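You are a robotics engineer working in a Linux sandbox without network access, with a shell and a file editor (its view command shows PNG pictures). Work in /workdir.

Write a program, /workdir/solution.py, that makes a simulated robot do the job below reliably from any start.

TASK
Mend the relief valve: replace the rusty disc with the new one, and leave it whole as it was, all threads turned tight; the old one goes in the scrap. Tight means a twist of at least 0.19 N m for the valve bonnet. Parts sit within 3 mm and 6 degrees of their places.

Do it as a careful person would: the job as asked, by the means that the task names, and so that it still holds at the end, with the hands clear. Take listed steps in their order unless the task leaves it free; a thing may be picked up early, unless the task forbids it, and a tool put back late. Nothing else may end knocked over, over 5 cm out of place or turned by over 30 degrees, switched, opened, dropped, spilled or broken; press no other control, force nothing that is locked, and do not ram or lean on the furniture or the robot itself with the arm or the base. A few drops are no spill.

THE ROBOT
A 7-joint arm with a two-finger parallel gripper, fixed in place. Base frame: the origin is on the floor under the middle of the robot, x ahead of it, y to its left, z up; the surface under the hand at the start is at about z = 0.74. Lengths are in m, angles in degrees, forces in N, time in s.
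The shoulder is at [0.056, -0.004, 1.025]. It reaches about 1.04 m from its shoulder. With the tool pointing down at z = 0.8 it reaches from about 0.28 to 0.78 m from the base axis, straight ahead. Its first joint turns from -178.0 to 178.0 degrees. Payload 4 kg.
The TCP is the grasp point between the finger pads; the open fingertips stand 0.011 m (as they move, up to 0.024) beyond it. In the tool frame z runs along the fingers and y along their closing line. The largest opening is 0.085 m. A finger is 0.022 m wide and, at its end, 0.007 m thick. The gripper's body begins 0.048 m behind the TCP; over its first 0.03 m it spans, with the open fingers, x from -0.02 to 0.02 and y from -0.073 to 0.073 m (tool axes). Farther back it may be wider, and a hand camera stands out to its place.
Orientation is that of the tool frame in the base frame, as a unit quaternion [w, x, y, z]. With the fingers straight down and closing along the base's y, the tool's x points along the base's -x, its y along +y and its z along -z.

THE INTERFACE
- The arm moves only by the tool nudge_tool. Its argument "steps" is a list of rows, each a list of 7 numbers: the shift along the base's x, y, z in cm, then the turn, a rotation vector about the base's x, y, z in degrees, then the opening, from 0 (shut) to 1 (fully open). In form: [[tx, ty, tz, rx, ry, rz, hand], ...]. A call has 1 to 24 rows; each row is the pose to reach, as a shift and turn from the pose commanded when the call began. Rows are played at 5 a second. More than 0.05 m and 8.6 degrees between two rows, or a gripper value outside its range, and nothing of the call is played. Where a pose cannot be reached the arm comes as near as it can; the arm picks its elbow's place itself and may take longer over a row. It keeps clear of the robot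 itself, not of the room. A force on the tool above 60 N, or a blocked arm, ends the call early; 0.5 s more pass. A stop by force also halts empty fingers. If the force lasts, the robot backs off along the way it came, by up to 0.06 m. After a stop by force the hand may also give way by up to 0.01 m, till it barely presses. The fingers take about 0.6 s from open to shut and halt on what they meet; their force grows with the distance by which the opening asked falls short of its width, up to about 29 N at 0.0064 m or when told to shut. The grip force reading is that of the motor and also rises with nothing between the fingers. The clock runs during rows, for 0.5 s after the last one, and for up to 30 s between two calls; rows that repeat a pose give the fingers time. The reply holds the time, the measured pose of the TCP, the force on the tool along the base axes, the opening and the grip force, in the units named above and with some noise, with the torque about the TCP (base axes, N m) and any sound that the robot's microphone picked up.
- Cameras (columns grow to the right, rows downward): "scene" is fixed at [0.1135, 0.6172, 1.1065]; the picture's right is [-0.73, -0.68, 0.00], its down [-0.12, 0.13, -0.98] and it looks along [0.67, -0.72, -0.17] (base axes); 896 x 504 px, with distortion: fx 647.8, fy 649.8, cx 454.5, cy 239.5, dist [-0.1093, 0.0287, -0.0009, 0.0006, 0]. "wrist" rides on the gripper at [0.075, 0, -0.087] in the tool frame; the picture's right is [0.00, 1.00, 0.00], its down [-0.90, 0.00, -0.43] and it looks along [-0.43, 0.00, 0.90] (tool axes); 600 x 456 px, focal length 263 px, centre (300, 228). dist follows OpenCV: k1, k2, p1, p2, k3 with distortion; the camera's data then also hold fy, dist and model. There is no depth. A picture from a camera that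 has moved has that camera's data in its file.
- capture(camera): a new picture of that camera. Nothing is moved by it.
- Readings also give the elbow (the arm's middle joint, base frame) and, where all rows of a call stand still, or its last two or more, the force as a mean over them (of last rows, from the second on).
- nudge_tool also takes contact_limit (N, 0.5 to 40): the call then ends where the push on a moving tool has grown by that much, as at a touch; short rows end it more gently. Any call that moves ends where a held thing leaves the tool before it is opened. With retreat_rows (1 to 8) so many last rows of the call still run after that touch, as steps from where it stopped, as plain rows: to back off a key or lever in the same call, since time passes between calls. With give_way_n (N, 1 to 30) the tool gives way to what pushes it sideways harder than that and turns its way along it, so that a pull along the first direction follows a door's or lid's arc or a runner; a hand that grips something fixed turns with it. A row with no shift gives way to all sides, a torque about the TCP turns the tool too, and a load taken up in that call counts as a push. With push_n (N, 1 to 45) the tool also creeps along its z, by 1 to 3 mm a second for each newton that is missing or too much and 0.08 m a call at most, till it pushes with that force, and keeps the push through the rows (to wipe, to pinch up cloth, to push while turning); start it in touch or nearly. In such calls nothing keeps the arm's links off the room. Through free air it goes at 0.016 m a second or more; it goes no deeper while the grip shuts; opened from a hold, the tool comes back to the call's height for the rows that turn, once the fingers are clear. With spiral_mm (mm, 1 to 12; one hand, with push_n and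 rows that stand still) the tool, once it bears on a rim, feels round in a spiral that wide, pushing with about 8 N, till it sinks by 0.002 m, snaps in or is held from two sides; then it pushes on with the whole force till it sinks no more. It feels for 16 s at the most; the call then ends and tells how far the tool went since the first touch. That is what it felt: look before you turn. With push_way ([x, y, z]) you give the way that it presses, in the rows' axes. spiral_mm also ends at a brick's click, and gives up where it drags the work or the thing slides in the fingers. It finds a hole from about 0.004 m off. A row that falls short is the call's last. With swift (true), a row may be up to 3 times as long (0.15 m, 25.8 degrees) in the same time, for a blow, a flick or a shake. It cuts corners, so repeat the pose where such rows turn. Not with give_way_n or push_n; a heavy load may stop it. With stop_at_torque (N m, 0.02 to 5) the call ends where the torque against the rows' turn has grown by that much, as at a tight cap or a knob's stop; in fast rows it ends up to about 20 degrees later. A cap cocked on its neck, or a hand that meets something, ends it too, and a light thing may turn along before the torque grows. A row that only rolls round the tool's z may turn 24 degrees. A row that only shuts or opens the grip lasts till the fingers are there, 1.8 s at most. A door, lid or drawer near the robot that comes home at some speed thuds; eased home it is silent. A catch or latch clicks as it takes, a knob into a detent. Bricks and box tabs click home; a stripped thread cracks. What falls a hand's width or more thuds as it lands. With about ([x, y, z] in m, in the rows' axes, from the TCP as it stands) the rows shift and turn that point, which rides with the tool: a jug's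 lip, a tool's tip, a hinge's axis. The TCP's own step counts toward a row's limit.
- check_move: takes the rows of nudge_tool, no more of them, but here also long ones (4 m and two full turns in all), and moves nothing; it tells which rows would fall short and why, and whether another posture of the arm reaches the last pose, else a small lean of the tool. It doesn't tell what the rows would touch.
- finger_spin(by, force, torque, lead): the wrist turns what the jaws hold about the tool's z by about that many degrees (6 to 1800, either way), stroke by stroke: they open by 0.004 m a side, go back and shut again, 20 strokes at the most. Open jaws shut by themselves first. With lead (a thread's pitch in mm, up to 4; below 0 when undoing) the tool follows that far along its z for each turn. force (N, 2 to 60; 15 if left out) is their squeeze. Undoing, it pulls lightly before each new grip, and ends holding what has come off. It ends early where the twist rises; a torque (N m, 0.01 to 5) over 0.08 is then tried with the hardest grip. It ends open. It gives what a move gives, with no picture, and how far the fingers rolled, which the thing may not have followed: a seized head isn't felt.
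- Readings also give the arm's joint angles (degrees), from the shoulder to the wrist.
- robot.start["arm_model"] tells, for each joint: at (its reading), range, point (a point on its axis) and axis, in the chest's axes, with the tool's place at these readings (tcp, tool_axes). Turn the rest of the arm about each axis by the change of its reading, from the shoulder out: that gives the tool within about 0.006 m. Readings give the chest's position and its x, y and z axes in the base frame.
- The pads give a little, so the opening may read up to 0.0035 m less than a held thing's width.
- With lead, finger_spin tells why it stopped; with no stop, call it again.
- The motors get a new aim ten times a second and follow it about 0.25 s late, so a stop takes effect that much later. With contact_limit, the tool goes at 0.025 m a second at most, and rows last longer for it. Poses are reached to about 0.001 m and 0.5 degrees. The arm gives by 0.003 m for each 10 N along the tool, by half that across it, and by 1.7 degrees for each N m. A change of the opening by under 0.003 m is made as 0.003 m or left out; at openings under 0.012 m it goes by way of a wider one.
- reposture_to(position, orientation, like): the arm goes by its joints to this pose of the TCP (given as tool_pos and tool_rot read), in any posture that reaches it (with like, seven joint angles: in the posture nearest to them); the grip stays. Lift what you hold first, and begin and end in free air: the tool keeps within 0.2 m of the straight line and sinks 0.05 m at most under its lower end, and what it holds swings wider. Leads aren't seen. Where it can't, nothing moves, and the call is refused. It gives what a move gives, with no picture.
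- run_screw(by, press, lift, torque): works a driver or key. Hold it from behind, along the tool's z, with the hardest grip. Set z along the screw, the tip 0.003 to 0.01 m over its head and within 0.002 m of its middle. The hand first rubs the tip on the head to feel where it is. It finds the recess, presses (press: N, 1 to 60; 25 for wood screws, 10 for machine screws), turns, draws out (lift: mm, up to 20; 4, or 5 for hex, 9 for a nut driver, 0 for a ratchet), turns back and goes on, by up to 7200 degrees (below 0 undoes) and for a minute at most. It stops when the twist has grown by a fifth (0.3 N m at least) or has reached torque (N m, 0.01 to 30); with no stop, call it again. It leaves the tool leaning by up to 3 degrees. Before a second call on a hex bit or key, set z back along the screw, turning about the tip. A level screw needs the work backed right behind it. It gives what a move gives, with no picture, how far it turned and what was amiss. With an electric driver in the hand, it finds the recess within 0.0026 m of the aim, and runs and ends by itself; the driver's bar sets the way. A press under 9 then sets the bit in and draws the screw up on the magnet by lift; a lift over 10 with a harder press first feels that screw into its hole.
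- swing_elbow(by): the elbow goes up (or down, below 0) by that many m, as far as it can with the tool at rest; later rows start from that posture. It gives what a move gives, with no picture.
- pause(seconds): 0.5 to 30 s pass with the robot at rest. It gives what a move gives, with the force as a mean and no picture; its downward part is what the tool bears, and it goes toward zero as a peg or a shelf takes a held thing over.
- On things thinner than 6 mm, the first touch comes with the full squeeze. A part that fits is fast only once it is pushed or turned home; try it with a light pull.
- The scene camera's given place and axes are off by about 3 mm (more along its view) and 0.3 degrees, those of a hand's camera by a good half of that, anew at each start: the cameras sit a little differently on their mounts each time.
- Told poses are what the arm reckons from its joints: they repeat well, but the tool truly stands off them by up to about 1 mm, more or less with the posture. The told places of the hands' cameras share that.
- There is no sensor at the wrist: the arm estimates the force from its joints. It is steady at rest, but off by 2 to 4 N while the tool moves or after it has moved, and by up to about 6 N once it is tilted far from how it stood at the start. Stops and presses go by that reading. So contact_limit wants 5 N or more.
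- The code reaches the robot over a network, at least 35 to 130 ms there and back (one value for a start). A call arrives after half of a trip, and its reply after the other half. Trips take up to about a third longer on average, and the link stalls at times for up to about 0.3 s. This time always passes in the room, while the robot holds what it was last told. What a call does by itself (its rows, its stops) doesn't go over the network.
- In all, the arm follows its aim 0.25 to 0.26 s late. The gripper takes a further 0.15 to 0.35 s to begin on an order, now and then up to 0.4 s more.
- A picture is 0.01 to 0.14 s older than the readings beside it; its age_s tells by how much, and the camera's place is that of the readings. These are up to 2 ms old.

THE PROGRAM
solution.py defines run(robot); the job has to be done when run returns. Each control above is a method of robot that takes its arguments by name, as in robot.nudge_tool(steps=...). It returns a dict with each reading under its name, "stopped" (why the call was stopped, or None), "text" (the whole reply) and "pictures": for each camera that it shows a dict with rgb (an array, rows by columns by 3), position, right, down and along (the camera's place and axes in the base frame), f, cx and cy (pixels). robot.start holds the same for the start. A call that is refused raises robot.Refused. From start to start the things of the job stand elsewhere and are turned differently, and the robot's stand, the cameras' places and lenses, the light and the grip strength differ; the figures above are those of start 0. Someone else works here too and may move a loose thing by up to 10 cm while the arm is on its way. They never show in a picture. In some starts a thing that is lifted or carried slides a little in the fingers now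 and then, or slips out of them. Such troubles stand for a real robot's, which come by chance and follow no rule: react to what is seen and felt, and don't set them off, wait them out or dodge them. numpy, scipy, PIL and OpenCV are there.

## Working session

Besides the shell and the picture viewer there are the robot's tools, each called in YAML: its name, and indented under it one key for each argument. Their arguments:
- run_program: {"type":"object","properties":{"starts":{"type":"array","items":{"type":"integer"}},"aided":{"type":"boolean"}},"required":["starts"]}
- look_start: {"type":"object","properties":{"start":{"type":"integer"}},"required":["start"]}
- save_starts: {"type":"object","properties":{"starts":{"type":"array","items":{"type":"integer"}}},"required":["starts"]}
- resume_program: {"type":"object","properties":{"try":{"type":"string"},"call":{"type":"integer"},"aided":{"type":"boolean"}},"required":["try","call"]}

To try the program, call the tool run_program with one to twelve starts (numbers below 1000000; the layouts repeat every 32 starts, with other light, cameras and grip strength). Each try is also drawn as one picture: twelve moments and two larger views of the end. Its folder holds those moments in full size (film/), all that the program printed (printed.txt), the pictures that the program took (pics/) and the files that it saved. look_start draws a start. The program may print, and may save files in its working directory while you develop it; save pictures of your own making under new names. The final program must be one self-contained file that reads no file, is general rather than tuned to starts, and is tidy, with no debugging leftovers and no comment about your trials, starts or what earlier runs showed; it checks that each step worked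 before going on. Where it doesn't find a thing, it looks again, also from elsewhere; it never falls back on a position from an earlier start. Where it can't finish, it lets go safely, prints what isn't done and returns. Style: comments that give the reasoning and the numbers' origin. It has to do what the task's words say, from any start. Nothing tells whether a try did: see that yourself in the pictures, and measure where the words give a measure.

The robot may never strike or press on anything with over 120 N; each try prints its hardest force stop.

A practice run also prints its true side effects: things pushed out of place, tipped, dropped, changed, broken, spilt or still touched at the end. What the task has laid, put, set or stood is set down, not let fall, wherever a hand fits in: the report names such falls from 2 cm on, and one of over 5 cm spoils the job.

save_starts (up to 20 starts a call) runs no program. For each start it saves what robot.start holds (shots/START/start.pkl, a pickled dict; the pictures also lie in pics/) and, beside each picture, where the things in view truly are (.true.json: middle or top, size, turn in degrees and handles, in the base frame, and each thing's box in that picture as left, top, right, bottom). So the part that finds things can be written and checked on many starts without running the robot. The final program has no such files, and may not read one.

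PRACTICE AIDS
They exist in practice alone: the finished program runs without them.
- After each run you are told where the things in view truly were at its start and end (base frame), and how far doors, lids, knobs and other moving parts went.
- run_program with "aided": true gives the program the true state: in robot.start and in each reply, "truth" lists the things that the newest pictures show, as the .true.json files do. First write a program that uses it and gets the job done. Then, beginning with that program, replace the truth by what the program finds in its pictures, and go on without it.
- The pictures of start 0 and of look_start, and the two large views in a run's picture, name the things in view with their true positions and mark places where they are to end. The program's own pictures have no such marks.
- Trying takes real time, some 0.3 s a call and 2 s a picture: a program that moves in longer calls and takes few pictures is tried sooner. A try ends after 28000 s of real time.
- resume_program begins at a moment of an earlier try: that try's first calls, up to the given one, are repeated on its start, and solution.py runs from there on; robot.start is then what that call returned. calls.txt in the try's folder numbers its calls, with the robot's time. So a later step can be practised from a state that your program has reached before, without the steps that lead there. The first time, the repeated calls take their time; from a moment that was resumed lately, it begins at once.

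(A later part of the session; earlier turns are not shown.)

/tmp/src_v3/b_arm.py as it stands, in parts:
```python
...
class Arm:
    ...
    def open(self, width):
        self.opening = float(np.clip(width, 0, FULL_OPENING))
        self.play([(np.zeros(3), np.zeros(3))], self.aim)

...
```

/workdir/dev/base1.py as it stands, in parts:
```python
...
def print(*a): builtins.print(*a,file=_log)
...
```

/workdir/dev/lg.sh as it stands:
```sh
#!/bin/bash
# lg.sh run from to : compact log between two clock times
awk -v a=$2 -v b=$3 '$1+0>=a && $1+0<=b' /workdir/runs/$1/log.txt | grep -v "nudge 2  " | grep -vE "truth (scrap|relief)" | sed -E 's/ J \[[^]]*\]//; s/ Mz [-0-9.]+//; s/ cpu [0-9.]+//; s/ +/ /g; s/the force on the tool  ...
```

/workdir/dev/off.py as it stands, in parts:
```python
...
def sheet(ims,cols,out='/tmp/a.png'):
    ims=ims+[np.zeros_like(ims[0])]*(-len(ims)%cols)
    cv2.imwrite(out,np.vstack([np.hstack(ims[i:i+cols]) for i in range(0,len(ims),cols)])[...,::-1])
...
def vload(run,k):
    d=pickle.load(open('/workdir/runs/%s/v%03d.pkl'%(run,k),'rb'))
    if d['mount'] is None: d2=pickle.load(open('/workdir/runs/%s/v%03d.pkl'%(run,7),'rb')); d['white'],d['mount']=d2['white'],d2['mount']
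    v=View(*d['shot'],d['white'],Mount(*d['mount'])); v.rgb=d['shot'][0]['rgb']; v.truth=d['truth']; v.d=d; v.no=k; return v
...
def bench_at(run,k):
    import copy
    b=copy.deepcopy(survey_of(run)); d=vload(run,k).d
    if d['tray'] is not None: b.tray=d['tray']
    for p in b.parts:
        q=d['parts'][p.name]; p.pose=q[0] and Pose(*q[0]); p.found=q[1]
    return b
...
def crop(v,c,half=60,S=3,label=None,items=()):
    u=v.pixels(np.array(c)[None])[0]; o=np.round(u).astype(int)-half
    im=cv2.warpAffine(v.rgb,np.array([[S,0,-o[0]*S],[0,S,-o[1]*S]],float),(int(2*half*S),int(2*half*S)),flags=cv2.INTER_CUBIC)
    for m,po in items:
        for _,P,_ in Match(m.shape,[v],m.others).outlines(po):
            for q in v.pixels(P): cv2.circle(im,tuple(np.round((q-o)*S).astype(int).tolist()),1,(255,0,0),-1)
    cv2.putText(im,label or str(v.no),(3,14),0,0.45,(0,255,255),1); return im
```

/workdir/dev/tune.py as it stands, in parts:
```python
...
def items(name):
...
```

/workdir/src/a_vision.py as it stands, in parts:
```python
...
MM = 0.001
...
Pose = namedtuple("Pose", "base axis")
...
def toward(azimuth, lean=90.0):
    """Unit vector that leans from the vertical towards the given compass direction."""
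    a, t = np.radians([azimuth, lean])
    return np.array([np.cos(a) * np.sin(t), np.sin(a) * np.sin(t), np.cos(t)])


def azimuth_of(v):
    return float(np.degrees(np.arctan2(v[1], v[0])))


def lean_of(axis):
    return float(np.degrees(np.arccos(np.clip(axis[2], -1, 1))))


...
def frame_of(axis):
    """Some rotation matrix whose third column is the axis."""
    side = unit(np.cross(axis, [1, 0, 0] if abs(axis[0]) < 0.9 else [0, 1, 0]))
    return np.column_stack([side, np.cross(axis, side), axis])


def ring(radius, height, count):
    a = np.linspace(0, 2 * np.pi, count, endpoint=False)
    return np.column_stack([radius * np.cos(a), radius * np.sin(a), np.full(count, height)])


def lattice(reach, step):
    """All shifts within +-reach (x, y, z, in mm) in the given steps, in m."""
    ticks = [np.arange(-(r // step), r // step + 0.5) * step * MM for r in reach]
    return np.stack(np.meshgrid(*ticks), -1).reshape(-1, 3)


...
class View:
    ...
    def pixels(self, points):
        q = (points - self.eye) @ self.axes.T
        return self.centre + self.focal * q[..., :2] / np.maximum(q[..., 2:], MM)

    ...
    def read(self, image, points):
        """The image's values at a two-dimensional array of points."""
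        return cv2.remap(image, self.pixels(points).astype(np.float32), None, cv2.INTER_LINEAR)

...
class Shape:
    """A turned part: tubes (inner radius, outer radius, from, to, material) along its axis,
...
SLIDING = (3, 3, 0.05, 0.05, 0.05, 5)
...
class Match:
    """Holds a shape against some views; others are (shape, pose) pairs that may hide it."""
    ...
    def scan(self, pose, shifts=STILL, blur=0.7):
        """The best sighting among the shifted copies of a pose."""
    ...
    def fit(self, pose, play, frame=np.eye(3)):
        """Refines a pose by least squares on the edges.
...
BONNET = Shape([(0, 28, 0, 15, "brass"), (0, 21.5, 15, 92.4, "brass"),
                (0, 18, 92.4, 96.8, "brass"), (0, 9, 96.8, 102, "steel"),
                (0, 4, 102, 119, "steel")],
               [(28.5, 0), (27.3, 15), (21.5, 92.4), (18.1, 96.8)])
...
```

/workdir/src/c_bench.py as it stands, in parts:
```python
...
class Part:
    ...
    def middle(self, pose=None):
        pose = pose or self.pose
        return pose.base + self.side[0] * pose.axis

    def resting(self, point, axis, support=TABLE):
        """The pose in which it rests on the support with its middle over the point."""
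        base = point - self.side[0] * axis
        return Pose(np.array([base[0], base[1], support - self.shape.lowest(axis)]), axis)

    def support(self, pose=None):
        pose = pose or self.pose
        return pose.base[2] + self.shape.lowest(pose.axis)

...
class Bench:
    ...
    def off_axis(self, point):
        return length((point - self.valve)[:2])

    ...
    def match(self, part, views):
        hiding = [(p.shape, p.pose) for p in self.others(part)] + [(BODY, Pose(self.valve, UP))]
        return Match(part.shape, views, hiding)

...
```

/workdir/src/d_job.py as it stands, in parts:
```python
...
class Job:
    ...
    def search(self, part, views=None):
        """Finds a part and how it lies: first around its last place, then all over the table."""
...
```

View /tmp/a.png

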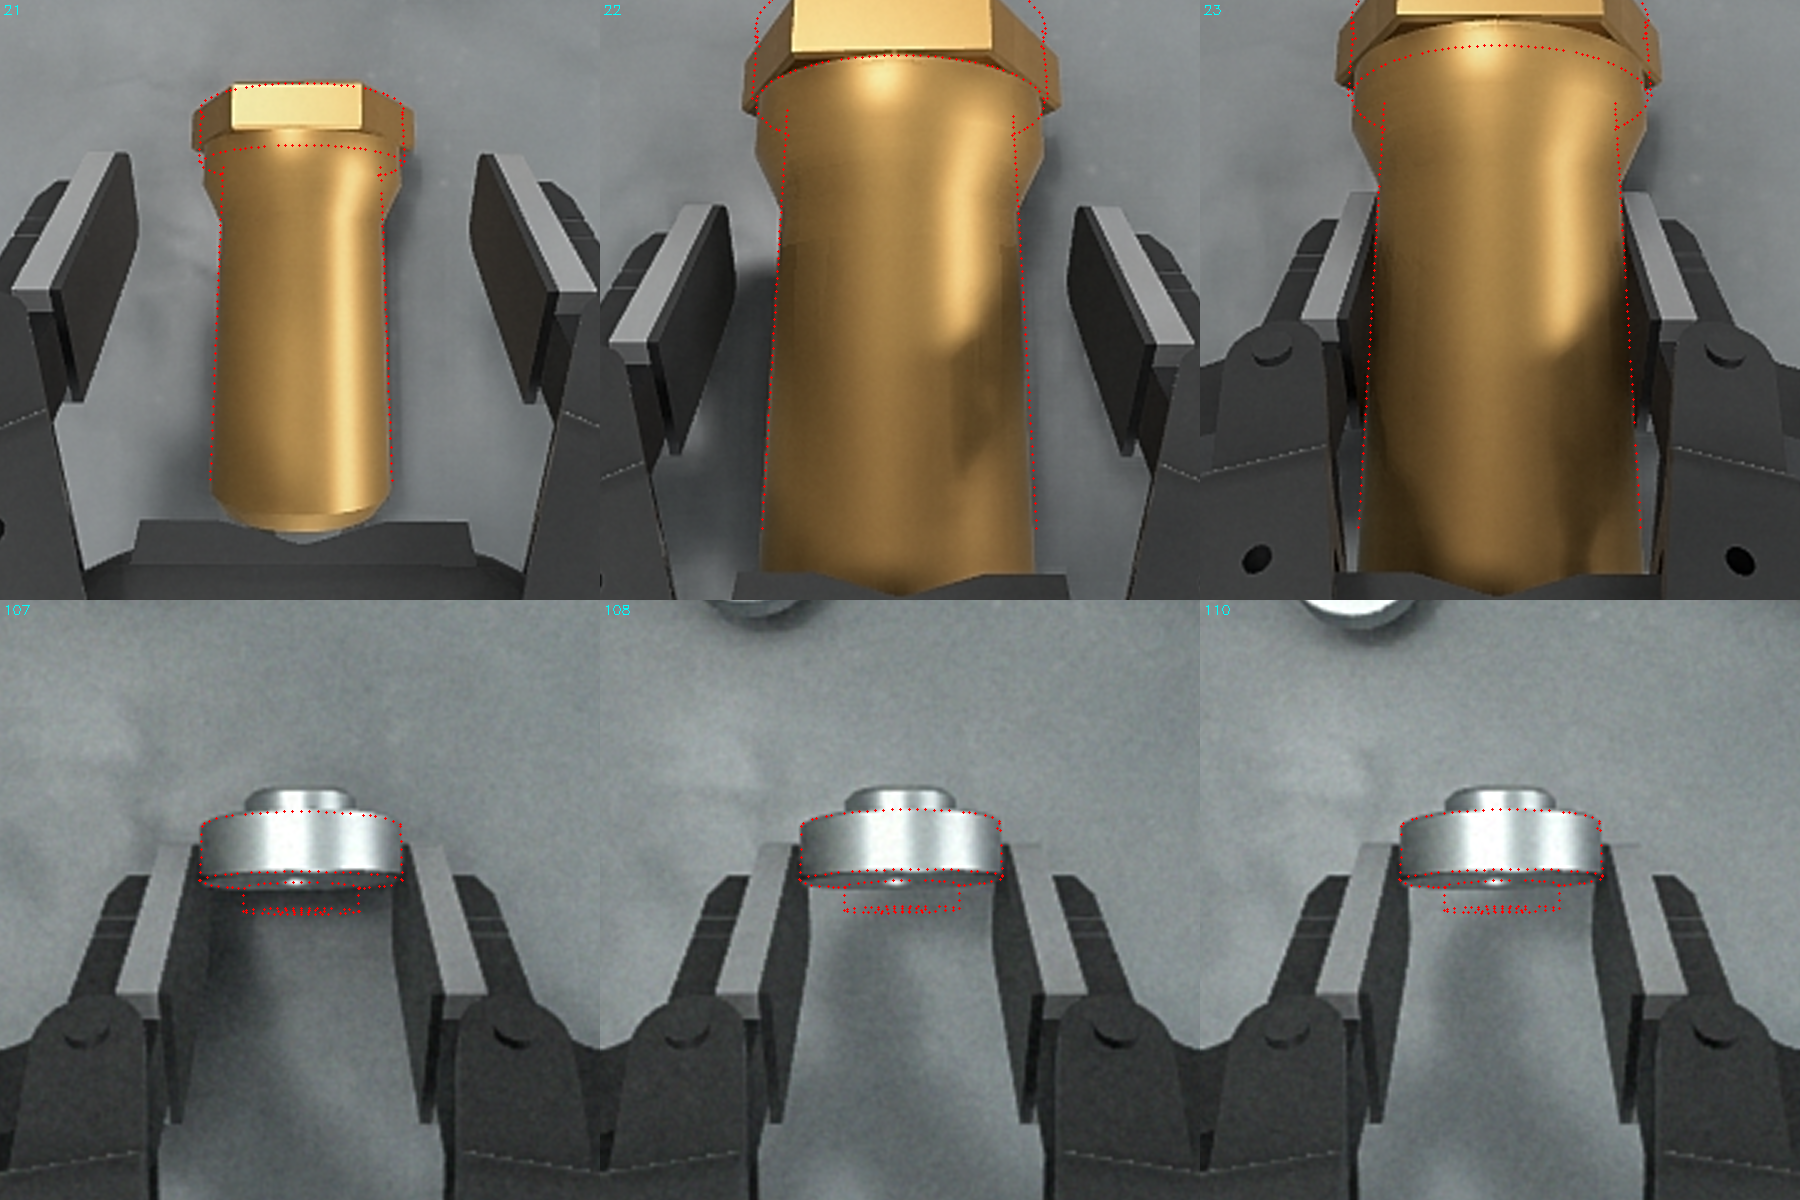

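```bash
cd /workdir && dev/lg.sh 017_start25 735 1130 | grep -E "truth spring plate|identify|!!|> (transfer|insert)|sits_at =" | cut -c1-150 | head -60
cat > /tmp/t15.py <<'E'
exec(open('/workdir/dev/off.py').read())
for run in sys.argv[1:]:
    L=open('runs/%s/log.txt'%run).read().split('\n'); name=None; out=[]
    for l in L:
        m=re.search(r'> (transfer) (.*) (table|valve|tray)',l)
        if m: name=m.group(2)
        if '> search' in l: name=None
        m=re.search(r'fit \[v(\d+)\] S\(P\(\[([^\]]*)\] lean ([\d.]+) az ([-\d]+)\)',l)
        if m and name and 'plate' in name:
            k=int(m.group(1)); v=vload(run,k)
            if v.d['hold']: continue
            b=bench_at(run,k); p=[p for p in b.parts if p.name==name][0]
            po=Pose(np.array(list(map(float,m.group(2).split()))),toward(float(m.group(4)),float(m.group(3)))); M=b.match(p,[v])
            fl=p.resting(p.middle(po),-po.axis,p.support(po))
            s=[M.fit(M.scan(q,lattice((5,5,0),0.6)).pose,SLIDING) for q in (po,fl)]
            out.append('%d %s l%.0f %s %.2f/%.2f %.1f/%.1f'%(k,name[0],lean_of(po.axis),'V' if b.off_axis(po.base)<0.02 else 'T',s[0].edges,s[1].edges,s[0].merit,s[1].merit))
    print(run,' | '.join(out),flush=True)
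E
(python3 /tmp/t15.py 017_start25 016_start25 014_start12 014_start13 > /tmp/o1.txt 2>&1 & python3 /tmp/t15.py 017_start27 017_start30 015_start20 016_start24 > /tmp/o2.txt 2>&1; wait); cat /tmp/o1.txt /tmp/o2.txt
```

```text
 756.4 < identify lower spring plate [v120, v121] P([0.4913 0.1188 0.74 ] lean 0.0 az 0) = P([0.492 0.1199 0.74 ] lean 0.0 az 103)
 756.4 > transfer lower spring plate valve
 776.2 > insert
 781.6 !! Upset travel DROP lower spring plate
 801.2 < identify lower spring plate [v127, v128] P([0.6557 0.1896 0.7558] lean 90.0 az 160) = None
 811.5 < identify lower spring plate [v129, v130] P([ 0.5254 -0.0016 0.7558] lean 90.0 az -80) = None
 820.5 < identify lower spring plate [v131, v132] P([ 0.5138 -0.0037 0.754 ] lean 180.0 az 0) = P([0.5125 0.0002 0.7558] lean 90.0 az 32)
 820.5 > transfer lower spring plate table
 831.2 !! Upset approach the lower spring plate is not where it was
 852.7 < identify lower spring plate [v136, v137] P([0.494 0.0138 0.7558] lean 90.0 az 0) = None
 861.4 < identify lower spring plate [v138, v139] P([0.5432 0.0696 0.7558] lean 90.0 az 160) = None
 871.0 < identify lower spring plate [v140, v141] P([0.4688 0.0988 0.74 ] lean 0.0 az 0) = P([0.4685 0.0975 0.74 ] lean 0.0 az 161)
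 871.0 > transfer lower spring plate valve
 889.4 > insert
 892.2 !! Upset travel DROP lower spring plate
 912.7 < identify lower spring plate [v147, v148] P([0.4713 0.0913 0.754 ] lean 180.0 az 0) = P([0.4723 0.0909 0.74 ] lean 0.0 az -98)
 912.7 > transfer lower spring plate valve
 931.3 > insert
 941.4 !! Upset insert DROP lower spring plate
 962.7 < identify lower spring plate [v155, v156] P([0.4963 0.0038 0.754 ] lean 180.0 az 0) = P([ 0.5176 -0.0059 0.7558] lean 90.0 az -104)
 962.7 > transfer lower spring plate table
 973.6 !! Upset approach the lower spring plate is not where it was
 995.1 < identify lower spring plate [v160, v161] P([ 0.5204 -0.0016 0.7558] lean 90.0 az -80) = None
1003.8 < identify lower spring plate [v162, v163] P([0.5488 0.0713 0.754 ] lean 180.0 az 0) = None
1018.0 < identify lower spring plate [v164, v165] P([ 0.6202 -0.2847 0.7682] lean 94.1 az -165) = None
1026.5 < identify lower spring plate [v166, v167] P([ 0.6099 -0.2355 0.7659] lean 89.6 az -2) = None
1044.7 < identify lower spring plate [v170, v171] P([0.5063 0.0138 0.74 ] lean 0.0 az 0) = None
1054.1 < identify lower spring plate [v172, v173] P([0.6636 0.1779 0.7558] lean 90.0 az -120) = None
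1054.1 < identify lower spring plate [] P([0.2488 0.0013 0.74 ] lean 0.0 az 0) = None
1066.8 < identify lower spring plate [v174, v175] P([ 0.2661 -0.2329 0.7558] lean 90.0 az 120) = None
1079.3 < identify lower spring plate [v176, v177] P([ 0.6151 -0.2482 0.7571] lean 86.2 az -3) = None
1095.1 < identify lower spring plate [v180, v181] P([0.5354 0.0009 0.7558] lean 90.0 az -80) = None
1104.4 < identify lower spring plate [v182, v183] P([0.629 0.1788 0.7558] lean 90.0 az 0) = None
1117.2 < identify lower spring plate [v184, v185] P([ 0.7288 -0.1187 0.754 ] lean 180.0 az 0) = None
1124.7 < identify lower spring plate [v186, v187] P([0.6795 0.0499 0.8279] lean 2.4 az -127) = P([0.6796 0.0498 0.828 ] lean 0.0 az 23)
1124.7 > transfer lower spring plate valve
017_start25 15 u l0 V 0.66/0.35 5.0/2.0 | 16 u l0 V 0.66/0.31 5.5/1.5 | 17 u l0 V 0.62/0.30 4.7/1.4 | 20 u l0 T 0.60/0.26 4.7/0.8 | 27 l l0 V 0.58/0.53 3.9/2.4 | 28 l l0 V 0.58/0.37 4.7/1.7 | 29 l l0 V 0.51/0.30 3.7/0.9 | 32 l l0 T 0.52/0.35 4.3/1.8 | 75 l l0 T 0.59/0.43 5.3/2.5 | 76 l l0 T 0.53/0.34 4.8/1.6 | 77 l l0 T 0.48/0.29 3.3/1.1 | 86 l l180 T 0.62/0.27 4.6/0.9 | 87 l l180 T 0.62/0.26 4.9/0.7 | 88 l l180 T 0.56/0.21 4.0/0.2 | 95 l l90 T 0.35/0.29 1.6/1.0 | 96 l l90 T 0.39/0.39 2.4/2.2 | 97 l l90 T 0.43/0.43 2.7/2.7 | 105 l l90 T 0.38/0.33 1.9/1.4 | 106 l l90 T 0.37/0.40 2.1/2.3 | 107 l l90 T 0.40/0.41 2.5/2.5 | 122 l l0 T 0.64/0.47 6.0/3.0 | 123 l l0 T 0.59/0.37 5.7/1.9 | 124 l l0 T 0.59/0.37 5.3/2.0 | 133 l l90 T 0.13/0.11 -0.7/-0.9 | 142 l l0 T 0.64/0.47 5.9/3.0 | 143 l l0 T 0.53/0.33 4.6/1.6 | 144 l l0 T 0.51/0.32 4.5/1.4 | 149 l l0 T 0.63/0.46 5.8/2.9 | 150 l l0 T 0.54/0.32 4.7/1.4 | 151 l l0 T 0.51/0.29 4.2/1.0 | 157 l l90 T 0.14/0.11 -0.6/-1.0 | 188 l l0 V 0.57/0.51 3.8/2.3 | 189 l l0 V 0.59/0.32 4.8/1.3 |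 190 l l0 V 0.51/0.32 3.7/1.1 | 192 l l0 V 0.59/0.39 5.1/1.9 | 199 u l0 T 0.58/0.27 4.2/0.9 | 200 u l0 T 0.59/0.27 4.6/0.9 | 201 u l0 T 0.64/0.31 4.6/1.6 | 204 u l0 V 0.62/0.31 5.0/1.6
016_start25 15 u l0 V 0.66/0.35 5.0/2.0 | 16 u l0 V 0.64/0.31 5.2/1.5 | 17 u l0 V 0.62/0.26 4.7/0.8 | 20 u l0 T 0.61/0.26 4.8/0.8 | 27 l l0 V 0.57/0.51 4.1/2.4 | 28 l l0 V 0.57/0.40 4.5/1.9 | 29 l l0 V 0.51/0.33 3.6/1.2 | 39 l l180 T 0.75/0.42 6.3/3.2 | 40 l l180 T 0.73/0.37 6.5/2.6 | 41 l l180 T 0.71/0.35 6.3/2.2
014_start12 15 u l0 V 0.64/0.33 4.8/1.7 | 16 u l0 V 0.65/0.31 5.3/1.5 | 17 u l0 V 0.56/0.30 4.3/1.5 | 20 u l0 T 0.65/0.25 5.4/0.8 | 27 l l0 V 0.60/0.55 3.9/2.3 | 28 l l0 V 0.60/0.41 4.5/1.8 | 29 l l0 V 0.50/0.29 4.0/1.0 | 32 l l0 T 0.52/0.32 4.7/1.4 | 59 l l0 T 0.59/0.46 5.4/3.0 | 60 l l0 T 0.51/0.33 4.2/1.5 | 61 l l0 T 0.54/0.31 4.2/1.2 | 65 l l0 T 0.56/0.36 5.4/1.9 | 66 l l0 T 0.63/0.46 5.9/3.0 | 67 l l0 T 0.58/0.35 5.7/1.9 | 68 l l0 T 0.52/0.33 4.4/1.3 | 71 l l0 V 0.59/0.40 4.8/1.9 | 78 u l0 T 0.58/0.26 4.3/0.8 | 79 u l0 T 0.64/0.27 5.3/1.0 | 80 u l0 T 0.63/0.32 5.2/1.7 | 83 u l0 V 0.62/0.31 5.0/1.6
014_start13 20 u l0 T 0.43/0.27 2.6/1.0 | 21 u l0 T 0.42/0.25 1.9/0.6
017_start27 18 u l0 V 0.56/0.32 3.9/1.5 | 19 u l0 V 0.62/0.33 5.0/1.9 | 20 u l0 V 0.55/0.32 3.8/1.8 | 23 u l0 T 0.64/0.27 5.3/1.0 | 37 l l0 V 0.58/0.42 4.0/2.1 | 38 l l0 V 0.59/0.37 4.6/1.8 | 39 l l0 V 0.51/0.31 3.6/1.0 | 42 l l0 T 0.53/0.35 4.6/1.7 | 69 l l0 T 0.58/0.48 5.2/3.1 | 70 l l0 T 0.53/0.37 4.5/2.0 | 71 l l0 T 0.53/0.35 3.9/1.8 | 74 l l0 V 0.57/0.41 4.7/2.1 | 122 u l0 T 0.61/0.29 4.6/1.3 | 123 u l0 T 0.65/0.29 5.3/1.3 | 124 u l0 T 0.65/0.34 4.8/2.0 | 131 u l0 T 0.65/0.29 5.0/1.2 | 132 u l0 T 0.61/0.26 4.9/0.9 | 133 u l0 T 0.51/0.30 2.9/1.4 | 136 u l0 T 0.73/0.36 6.4/2.5 | 137 u l0 T 0.61/0.29 4.6/1.2 |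 138 u l0 T 0.65/0.28 5.3/1.2 | 139 u l0 T 0.66/0.33 4.5/1.8 | 142 u l0 V 0.58/0.33 4.5/1.9
017_start30 44 u l0 V 0.64/0.34 4.8/1.8 | 45 u l0 V 0.65/0.32 5.3/1.7 | 46 u l0 V 0.57/0.30 4.3/1.4 | 49 u l0 T 0.59/0.25 4.7/0.7 | 59 l l0 V 0.60/0.55 4.2/2.4 | 60 l l0 V 0.59/0.31 4.2/1.1 | 61 l l0 V 0.49/0.31 3.6/1.2 | 79 l l90 T 0.26/0.27 0.7/0.7 | 86 l l0 V 0.63/0.44 4.3/2.0 | 87 l l0 V 0.60/0.32 4.7/1.3 | 88 l l0 V 0.50/0.33 3.7/1.4 | 91 l l0 T 0.58/0.37 5.6/2.0 | 118 l l0 T 0.57/0.45 4.9/2.7 | 119 l l0 T 0.52/0.34 4.3/1.7 | 120 l l0 T 0.57/0.31 4.6/1.0 | 123 l l0 V 0.58/0.35 4.7/1.7 | 158 u l0 T 0.50/0.25 3.4/0.7 | 159 u l0 T 0.61/0.27 4.9/1.1 | 160 u l0 T 0.54/0.28 4.0/1.2 | 163 u l0 V 0.62/0.32 5.0/1.8
015_start20 17 u l0 V 0.52/0.31 3.5/1.5 | 18 u l0 V 0.58/0.33 4.5/1.9 | 19 u l0 V 0.56/0.31 4.0/1.6 | 22 u l0 T 0.60/0.28 4.7/1.1 | 29 l l0 V 0.58/0.49 4.0/2.0 | 30 l l0 V 0.57/0.42 4.5/1.9 | 31 l l0 V 0.50/0.31 3.3/1.0 | 101 l l0 T 0.63/0.48 5.9/3.1 | 102 l l0 T 0.61/0.44 6.0/2.8 | 103 l l0 T 0.56/0.38 4.9/2.1 | 106 l l0 V 0.58/0.42 4.8/2.0 | 113 u l0 T 0.60/0.27 4.4/1.0 | 114 u l0 T 0.61/0.29 4.8/1.3 | 115 u l0 T 0.59/0.28 4.0/1.1 | 118 u l0 V 0.58/0.32 4.6/1.8
016_start24 15 u l0 V 0.69/0.35 5.3/1.9 | 16 u l0 V 0.67/0.35 5.4/2.1 | 17 u l0 V 0.66/0.34 4.9/1.9 | 20 u l0 T 0.67/0.30 5.5/1.4 | 27 l l0 V 0.62/0.48 4.2/2.5 | 28 l l0 V 0.59/0.35 4.4/1.7 | 29 l l0 V 0.53/0.36 3.6/1.3 | 32 l l0 T 0.57/0.37 5.3/2.0 | 79 l l0 T 0.59/0.50 5.2/3.4 | 80 l l0 T 0.56/0.41 4.8/2.4 | 81 l l0 T 0.51/0.34 3.8/1.5 | 84 l l0 V 0.61/0.36 5.0/1.8 | 99 u l0 T 0.62/0.29 4.6/1.2 | 100 u l0 T 0.67/0.29 5.4/1.3 | 101 u l0 T 0.70/0.35 4.7/2.0 | 104 u l0 V 0.64/0.35 5.1/2.2
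```

```bash
cd /workdir && cat > /tmp/t12.py <<'E'
exec(open('/workdir/dev/off.py').read())
ims=[]
for run,ks,po,lean,az in (('017_start25',(125,131,132),(0.5125,0.0002,0.7558),90,32),('017_start30',(62,64,65),(0.5422,0.2146,0.7615),90,59)):
  for k in ks:
    v=vload(run,k); b=bench_at(run,k); M=b.match(b.stack[1],[v]); P=Pose(np.array(po),toward(az,lean))
    ims.append(cv2.resize(crop(v,P.base,100,3,items=[(M,P),(Match(BONNET,[v]),b.bonnet.pose)]),(600,600)))
  print(b.bonnet.pose, [t['centre'] for t in v.truth if 'bonnet' in t['name']])
sheet(ims,3)
E
python3 /tmp/t12.py
```

```text
Pose(base=array([0.54, 0.03, 0.74]), axis=array([-0.,  0.,  1.])) []
Pose(base=array([0.56, 0.25, 0.74]), axis=array([-0., -0.,  1.])) [[0.56, 0.252, 0.8]]
```

View /tmp/a.png

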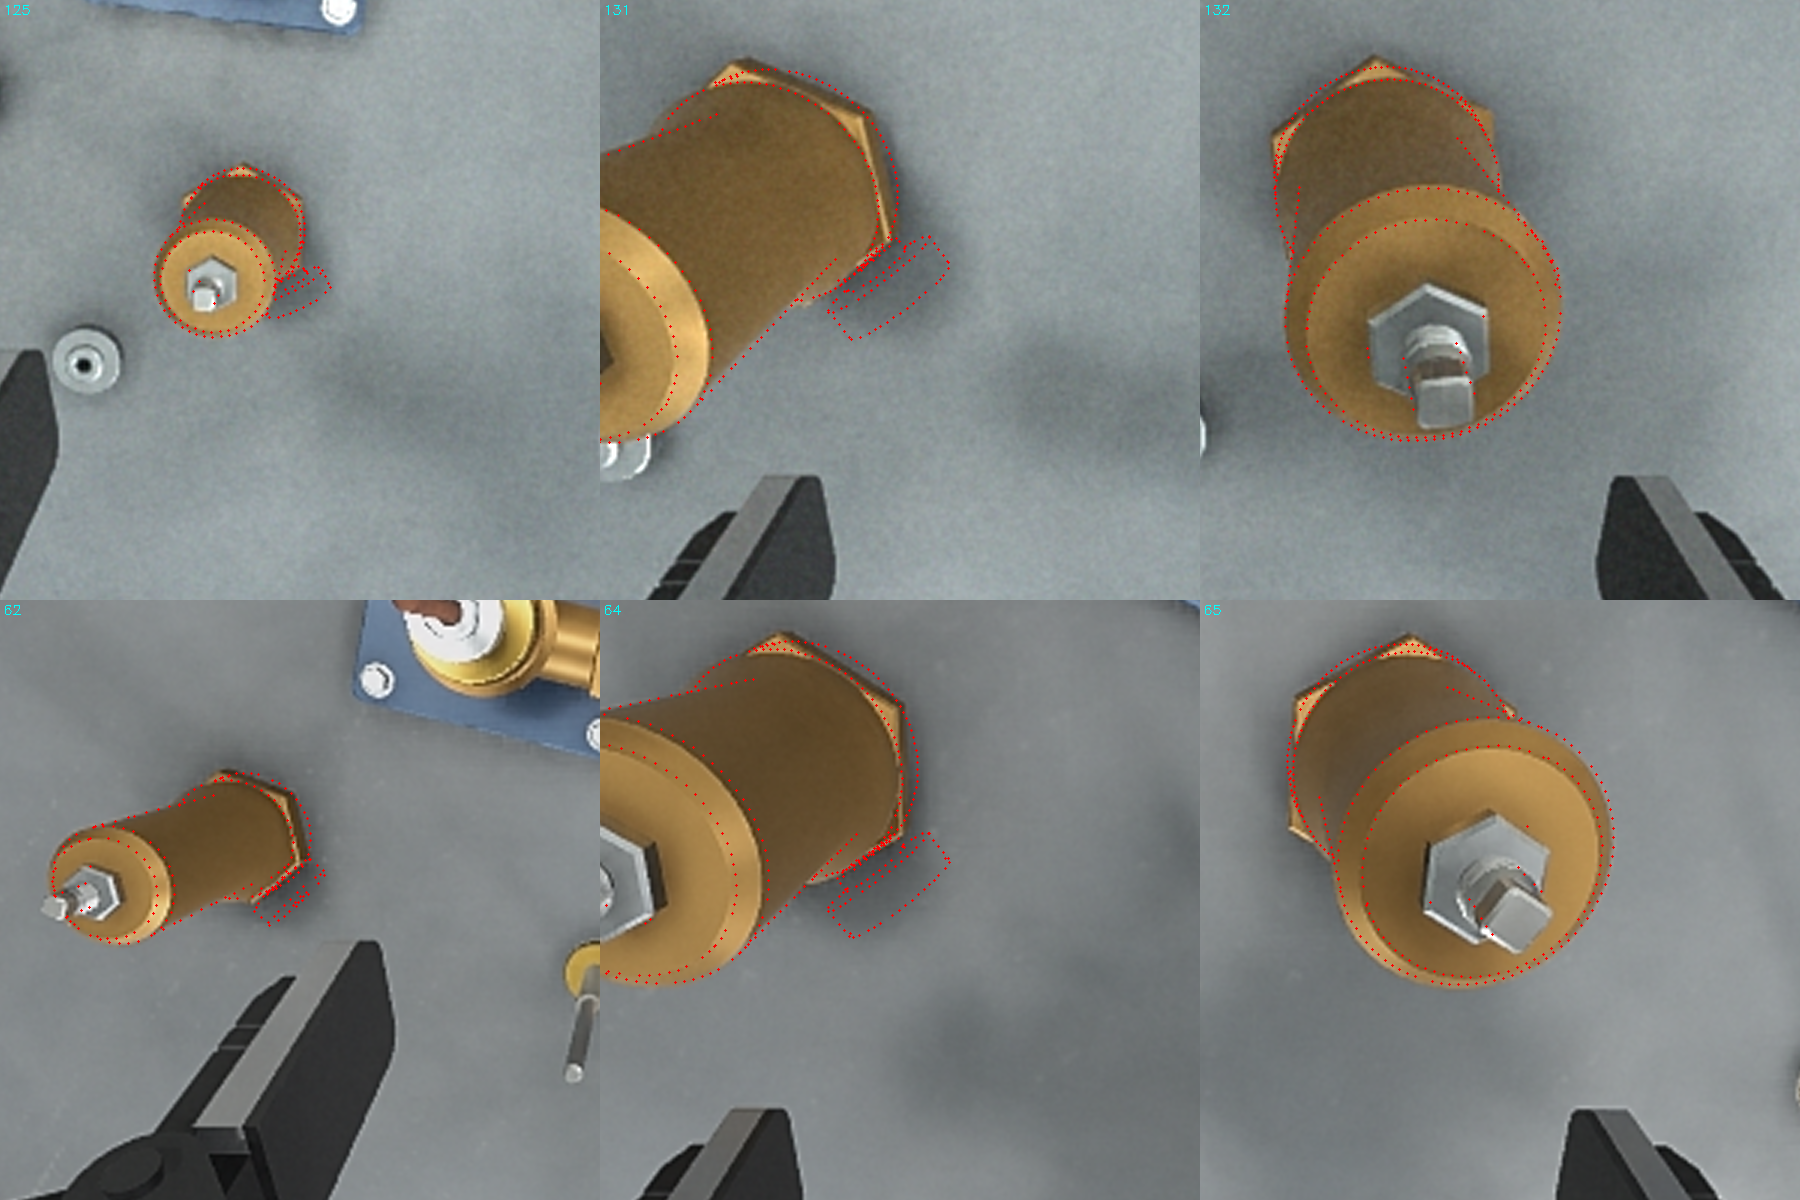

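```bash
cd /workdir && cat > /tmp/t12.py <<'E'
exec(open('/workdir/dev/off.py').read())
run='017_start30'
b=bench_at(run,19); vs=[vload(run,k) for k in (19,20,21,22)]
TOP=Shape([(0,21.5,32,92.4,'brass'),(0,18,92.4,96.8,'brass'),(0,9,96.8,102,'steel'),(0,4,102,119,'steel')],[(21.5,92.4),(18.1,96.8)])
P=Pose(np.array([0.579,0.2557,0.769]),toward(168,94.5))
P=Match(TOP,vs).fit(P,(1,1,2,2,2,2)).pose; print(P.base*1e3,lean_of(P.axis),azimuth_of(P.axis))
ims=[]
for v in vs:
    S=5;half=90; u=v.pixels((P.base+0.015*P.axis)[None])[0]; o=np.round(u).astype(int)-half
    im=cv2.warpAffine(v.rgb,np.array([[S,0,-o[0]*S],[0,S,-o[1]*S]],float),(2*half*S,2*half*S),flags=cv2.INTER_CUBIC)
    for (r,z),c in (((31.2,0),(255,0,0)),((31.2,12),(255,0,0)),((27,12),(0,255,0)),((27,20),(0,0,255)),((21.5,30),(255,0,255))):
        for q in v.pixels(P.base+ring(r*MM,z*MM,90)@frame_of(P.axis).T): cv2.circle(im,tuple(np.round((q-o)*S).astype(int).tolist()),2,c,-1)
    ims.append(im)
sheet(ims,2)
E
python3 /tmp/t12.py
```

```text
[578.8  255.17 768.93] 94.54332037529646 167.70629860113317
```

View /tmp/a.png

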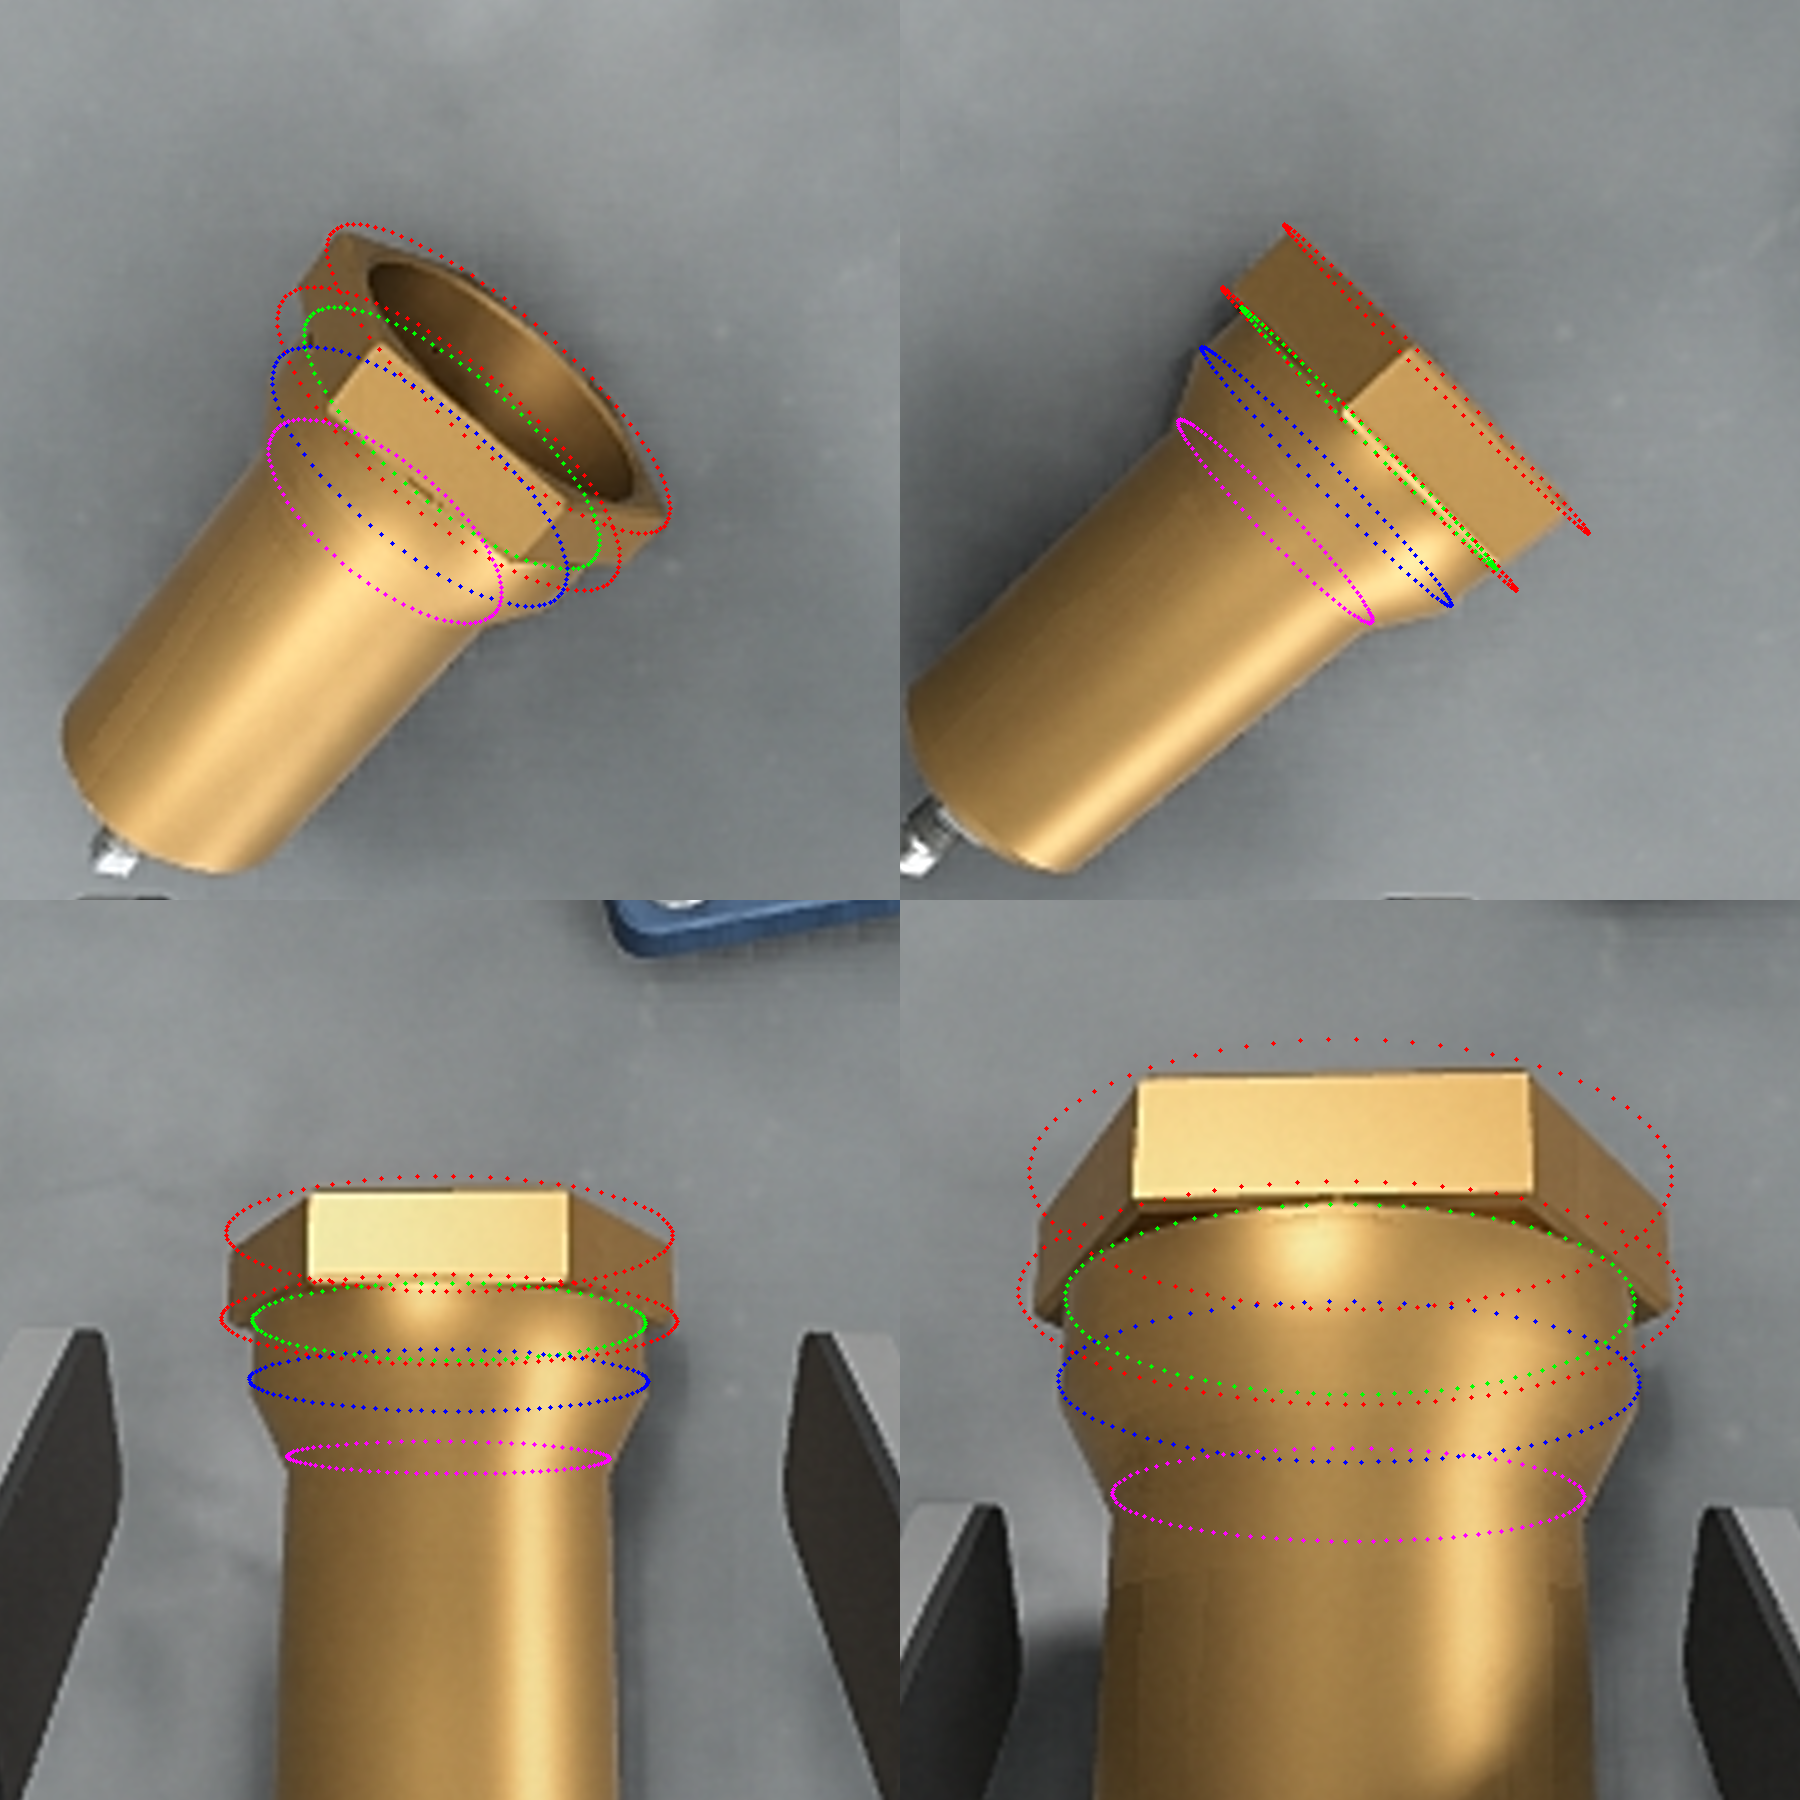

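```bash
cd /workdir && cat > /tmp/t16.py <<'E'
exec(open('/workdir/dev/off.py').read())
def mk(r,z,r0=28.5): return Shape([(0, 28, 0, 12, "brass"), (0, 26.9, 12, 21, "brass"), (0, 24, 21, 31, "brass"), (0, 21.5, 31, 92.4, "brass"),
                (0, 18, 92.4, 96.8, "brass"), (0, 9, 96.8, 102, "steel"), (0, 4, 102, 119, "steel")],
               [(23.5,0),(r0, 0), (r, z), (21.5, 92.4), (18.1, 96.8)])
S=[BONNET,mk(27,12),mk(26.7,12),mk(26.5,12)]
rows={}
for run in sys.argv[1:]:
    L=open('runs/%s/log.txt'%run).read().split('\n'); name=None
    for l in L:
        m=re.search(r'> (transfer) (.*) (table|valve|tray)',l)
        if m: name=m.group(2)
        if '> unscrew' in l or '> screw_on' in l: name='bonnet'
        if '> search' in l: name=None
        m=re.search(r'fit \[v(\d+)\] S\(P\(\[([^\]]*)\] lean ([\d.]+) az ([-\d]+)\)',l)
        if m and name=='bonnet':
            k=int(m.group(1)); v=vload(run,k); b=bench_at(run,k)
            po=Pose(np.array(list(map(float,m.group(2).split()))),toward(float(m.group(4)),float(m.group(3)))); o=b.match(b.bonnet,[v]).others
            r=[]
            for s in S:
                M=Match(s,[v],o); f=M.fit(M.scan(po,lattice((6,6,0),0.6)).pose,SLIDING)
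                r.append([f.edges,*((f.pose.base-po.base)@v.tool*1e3)[:2]])
            key=('lying' if lean_of(po.axis)>45 else 'up', 'shut' if v.width<0.05 else 'open', 'V' if b.off_axis(po.base)<0.01 else 'T')
            rows.setdefault(key,[]).append(r)
for k,r in sorted(rows.items()):
    r=np.array(r); print(k,len(r))
    for i in range(len(S)): print('   e %.2f min %.2f  dx %.2f+-%.2f dy %.2f+-%.2f'%(r[:,i,0].mean(),r[:,i,0].min(),r[:,i,1].mean(),r[:,i,1].std(),r[:,i,2].mean(),r[:,i,2].std()))
E
python3 /tmp/t16.py 017_start30 017_start27 016_start23 016_start24 016_start17 014_start12
```

```text
('lying', 'open', 'T') 14
   e 0.46 min 0.40  dx 0.05+-0.18 dy -0.01+-0.19
   e 0.55 min 0.49  dx -0.70+-1.13 dy -0.09+-0.29
   e 0.55 min 0.48  dx -0.64+-1.09 dy -0.09+-0.26
   e 0.54 min 0.49  dx -0.58+-1.08 dy -0.03+-0.21
('lying', 'shut', 'T') 14
   e 0.38 min 0.23  dx 1.80+-1.37 dy -0.37+-1.40
   e 0.47 min 0.22  dx 0.63+-1.11 dy -0.38+-1.32
   e 0.46 min 0.22  dx 0.70+-1.10 dy -0.36+-1.30
   e 0.46 min 0.21  dx 0.67+-1.16 dy -0.36+-1.29
('up', 'open', 'T') 26
   e 0.59 min 0.39  dx 0.02+-0.06 dy -0.01+-0.03
   e 0.60 min 0.47  dx -0.01+-0.05 dy -0.01+-0.04
   e 0.60 min 0.46  dx 0.06+-0.05 dy -0.01+-0.04
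   e 0.60 min 0.46  dx 0.10+-0.06 dy -0.01+-0.04
('up', 'open', 'V') 54
   e 0.61 min 0.56  dx 0.00+-0.03 dy -0.01+-0.03
   e 0.62 min 0.58  dx -0.04+-0.05 dy -0.01+-0.03
   e 0.62 min 0.57  dx 0.02+-0.04 dy -0.01+-0.03
   e 0.62 min 0.57  dx 0.05+-0.04 dy -0.01+-0.03
('up', 'shut', 'T') 27
   e 0.50 min 0.22  dx -0.03+-0.28 dy 0.05+-0.12
   e 0.52 min 0.22  dx -0.11+-0.55 dy 0.07+-0.24
   e 0.51 min 0.22  dx -0.06+-0.56 dy 0.06+-0.24
   e 0.51 min 0.22  dx -0.05+-0.54 dy 0.06+-0.24
('up', 'shut', 'V') 24
   e 0.54 min 0.45  dx 0.11+-0.36 dy 0.02+-0.05
   e 0.55 min 0.45  dx 0.08+-0.41 dy 0.02+-0.07
   e 0.54 min 0.45  dx 0.14+-0.37 dy 0.01+-0.07
   e 0.54 min 0.46  dx 0.15+-0.35 dy 0.01+-0.06
```

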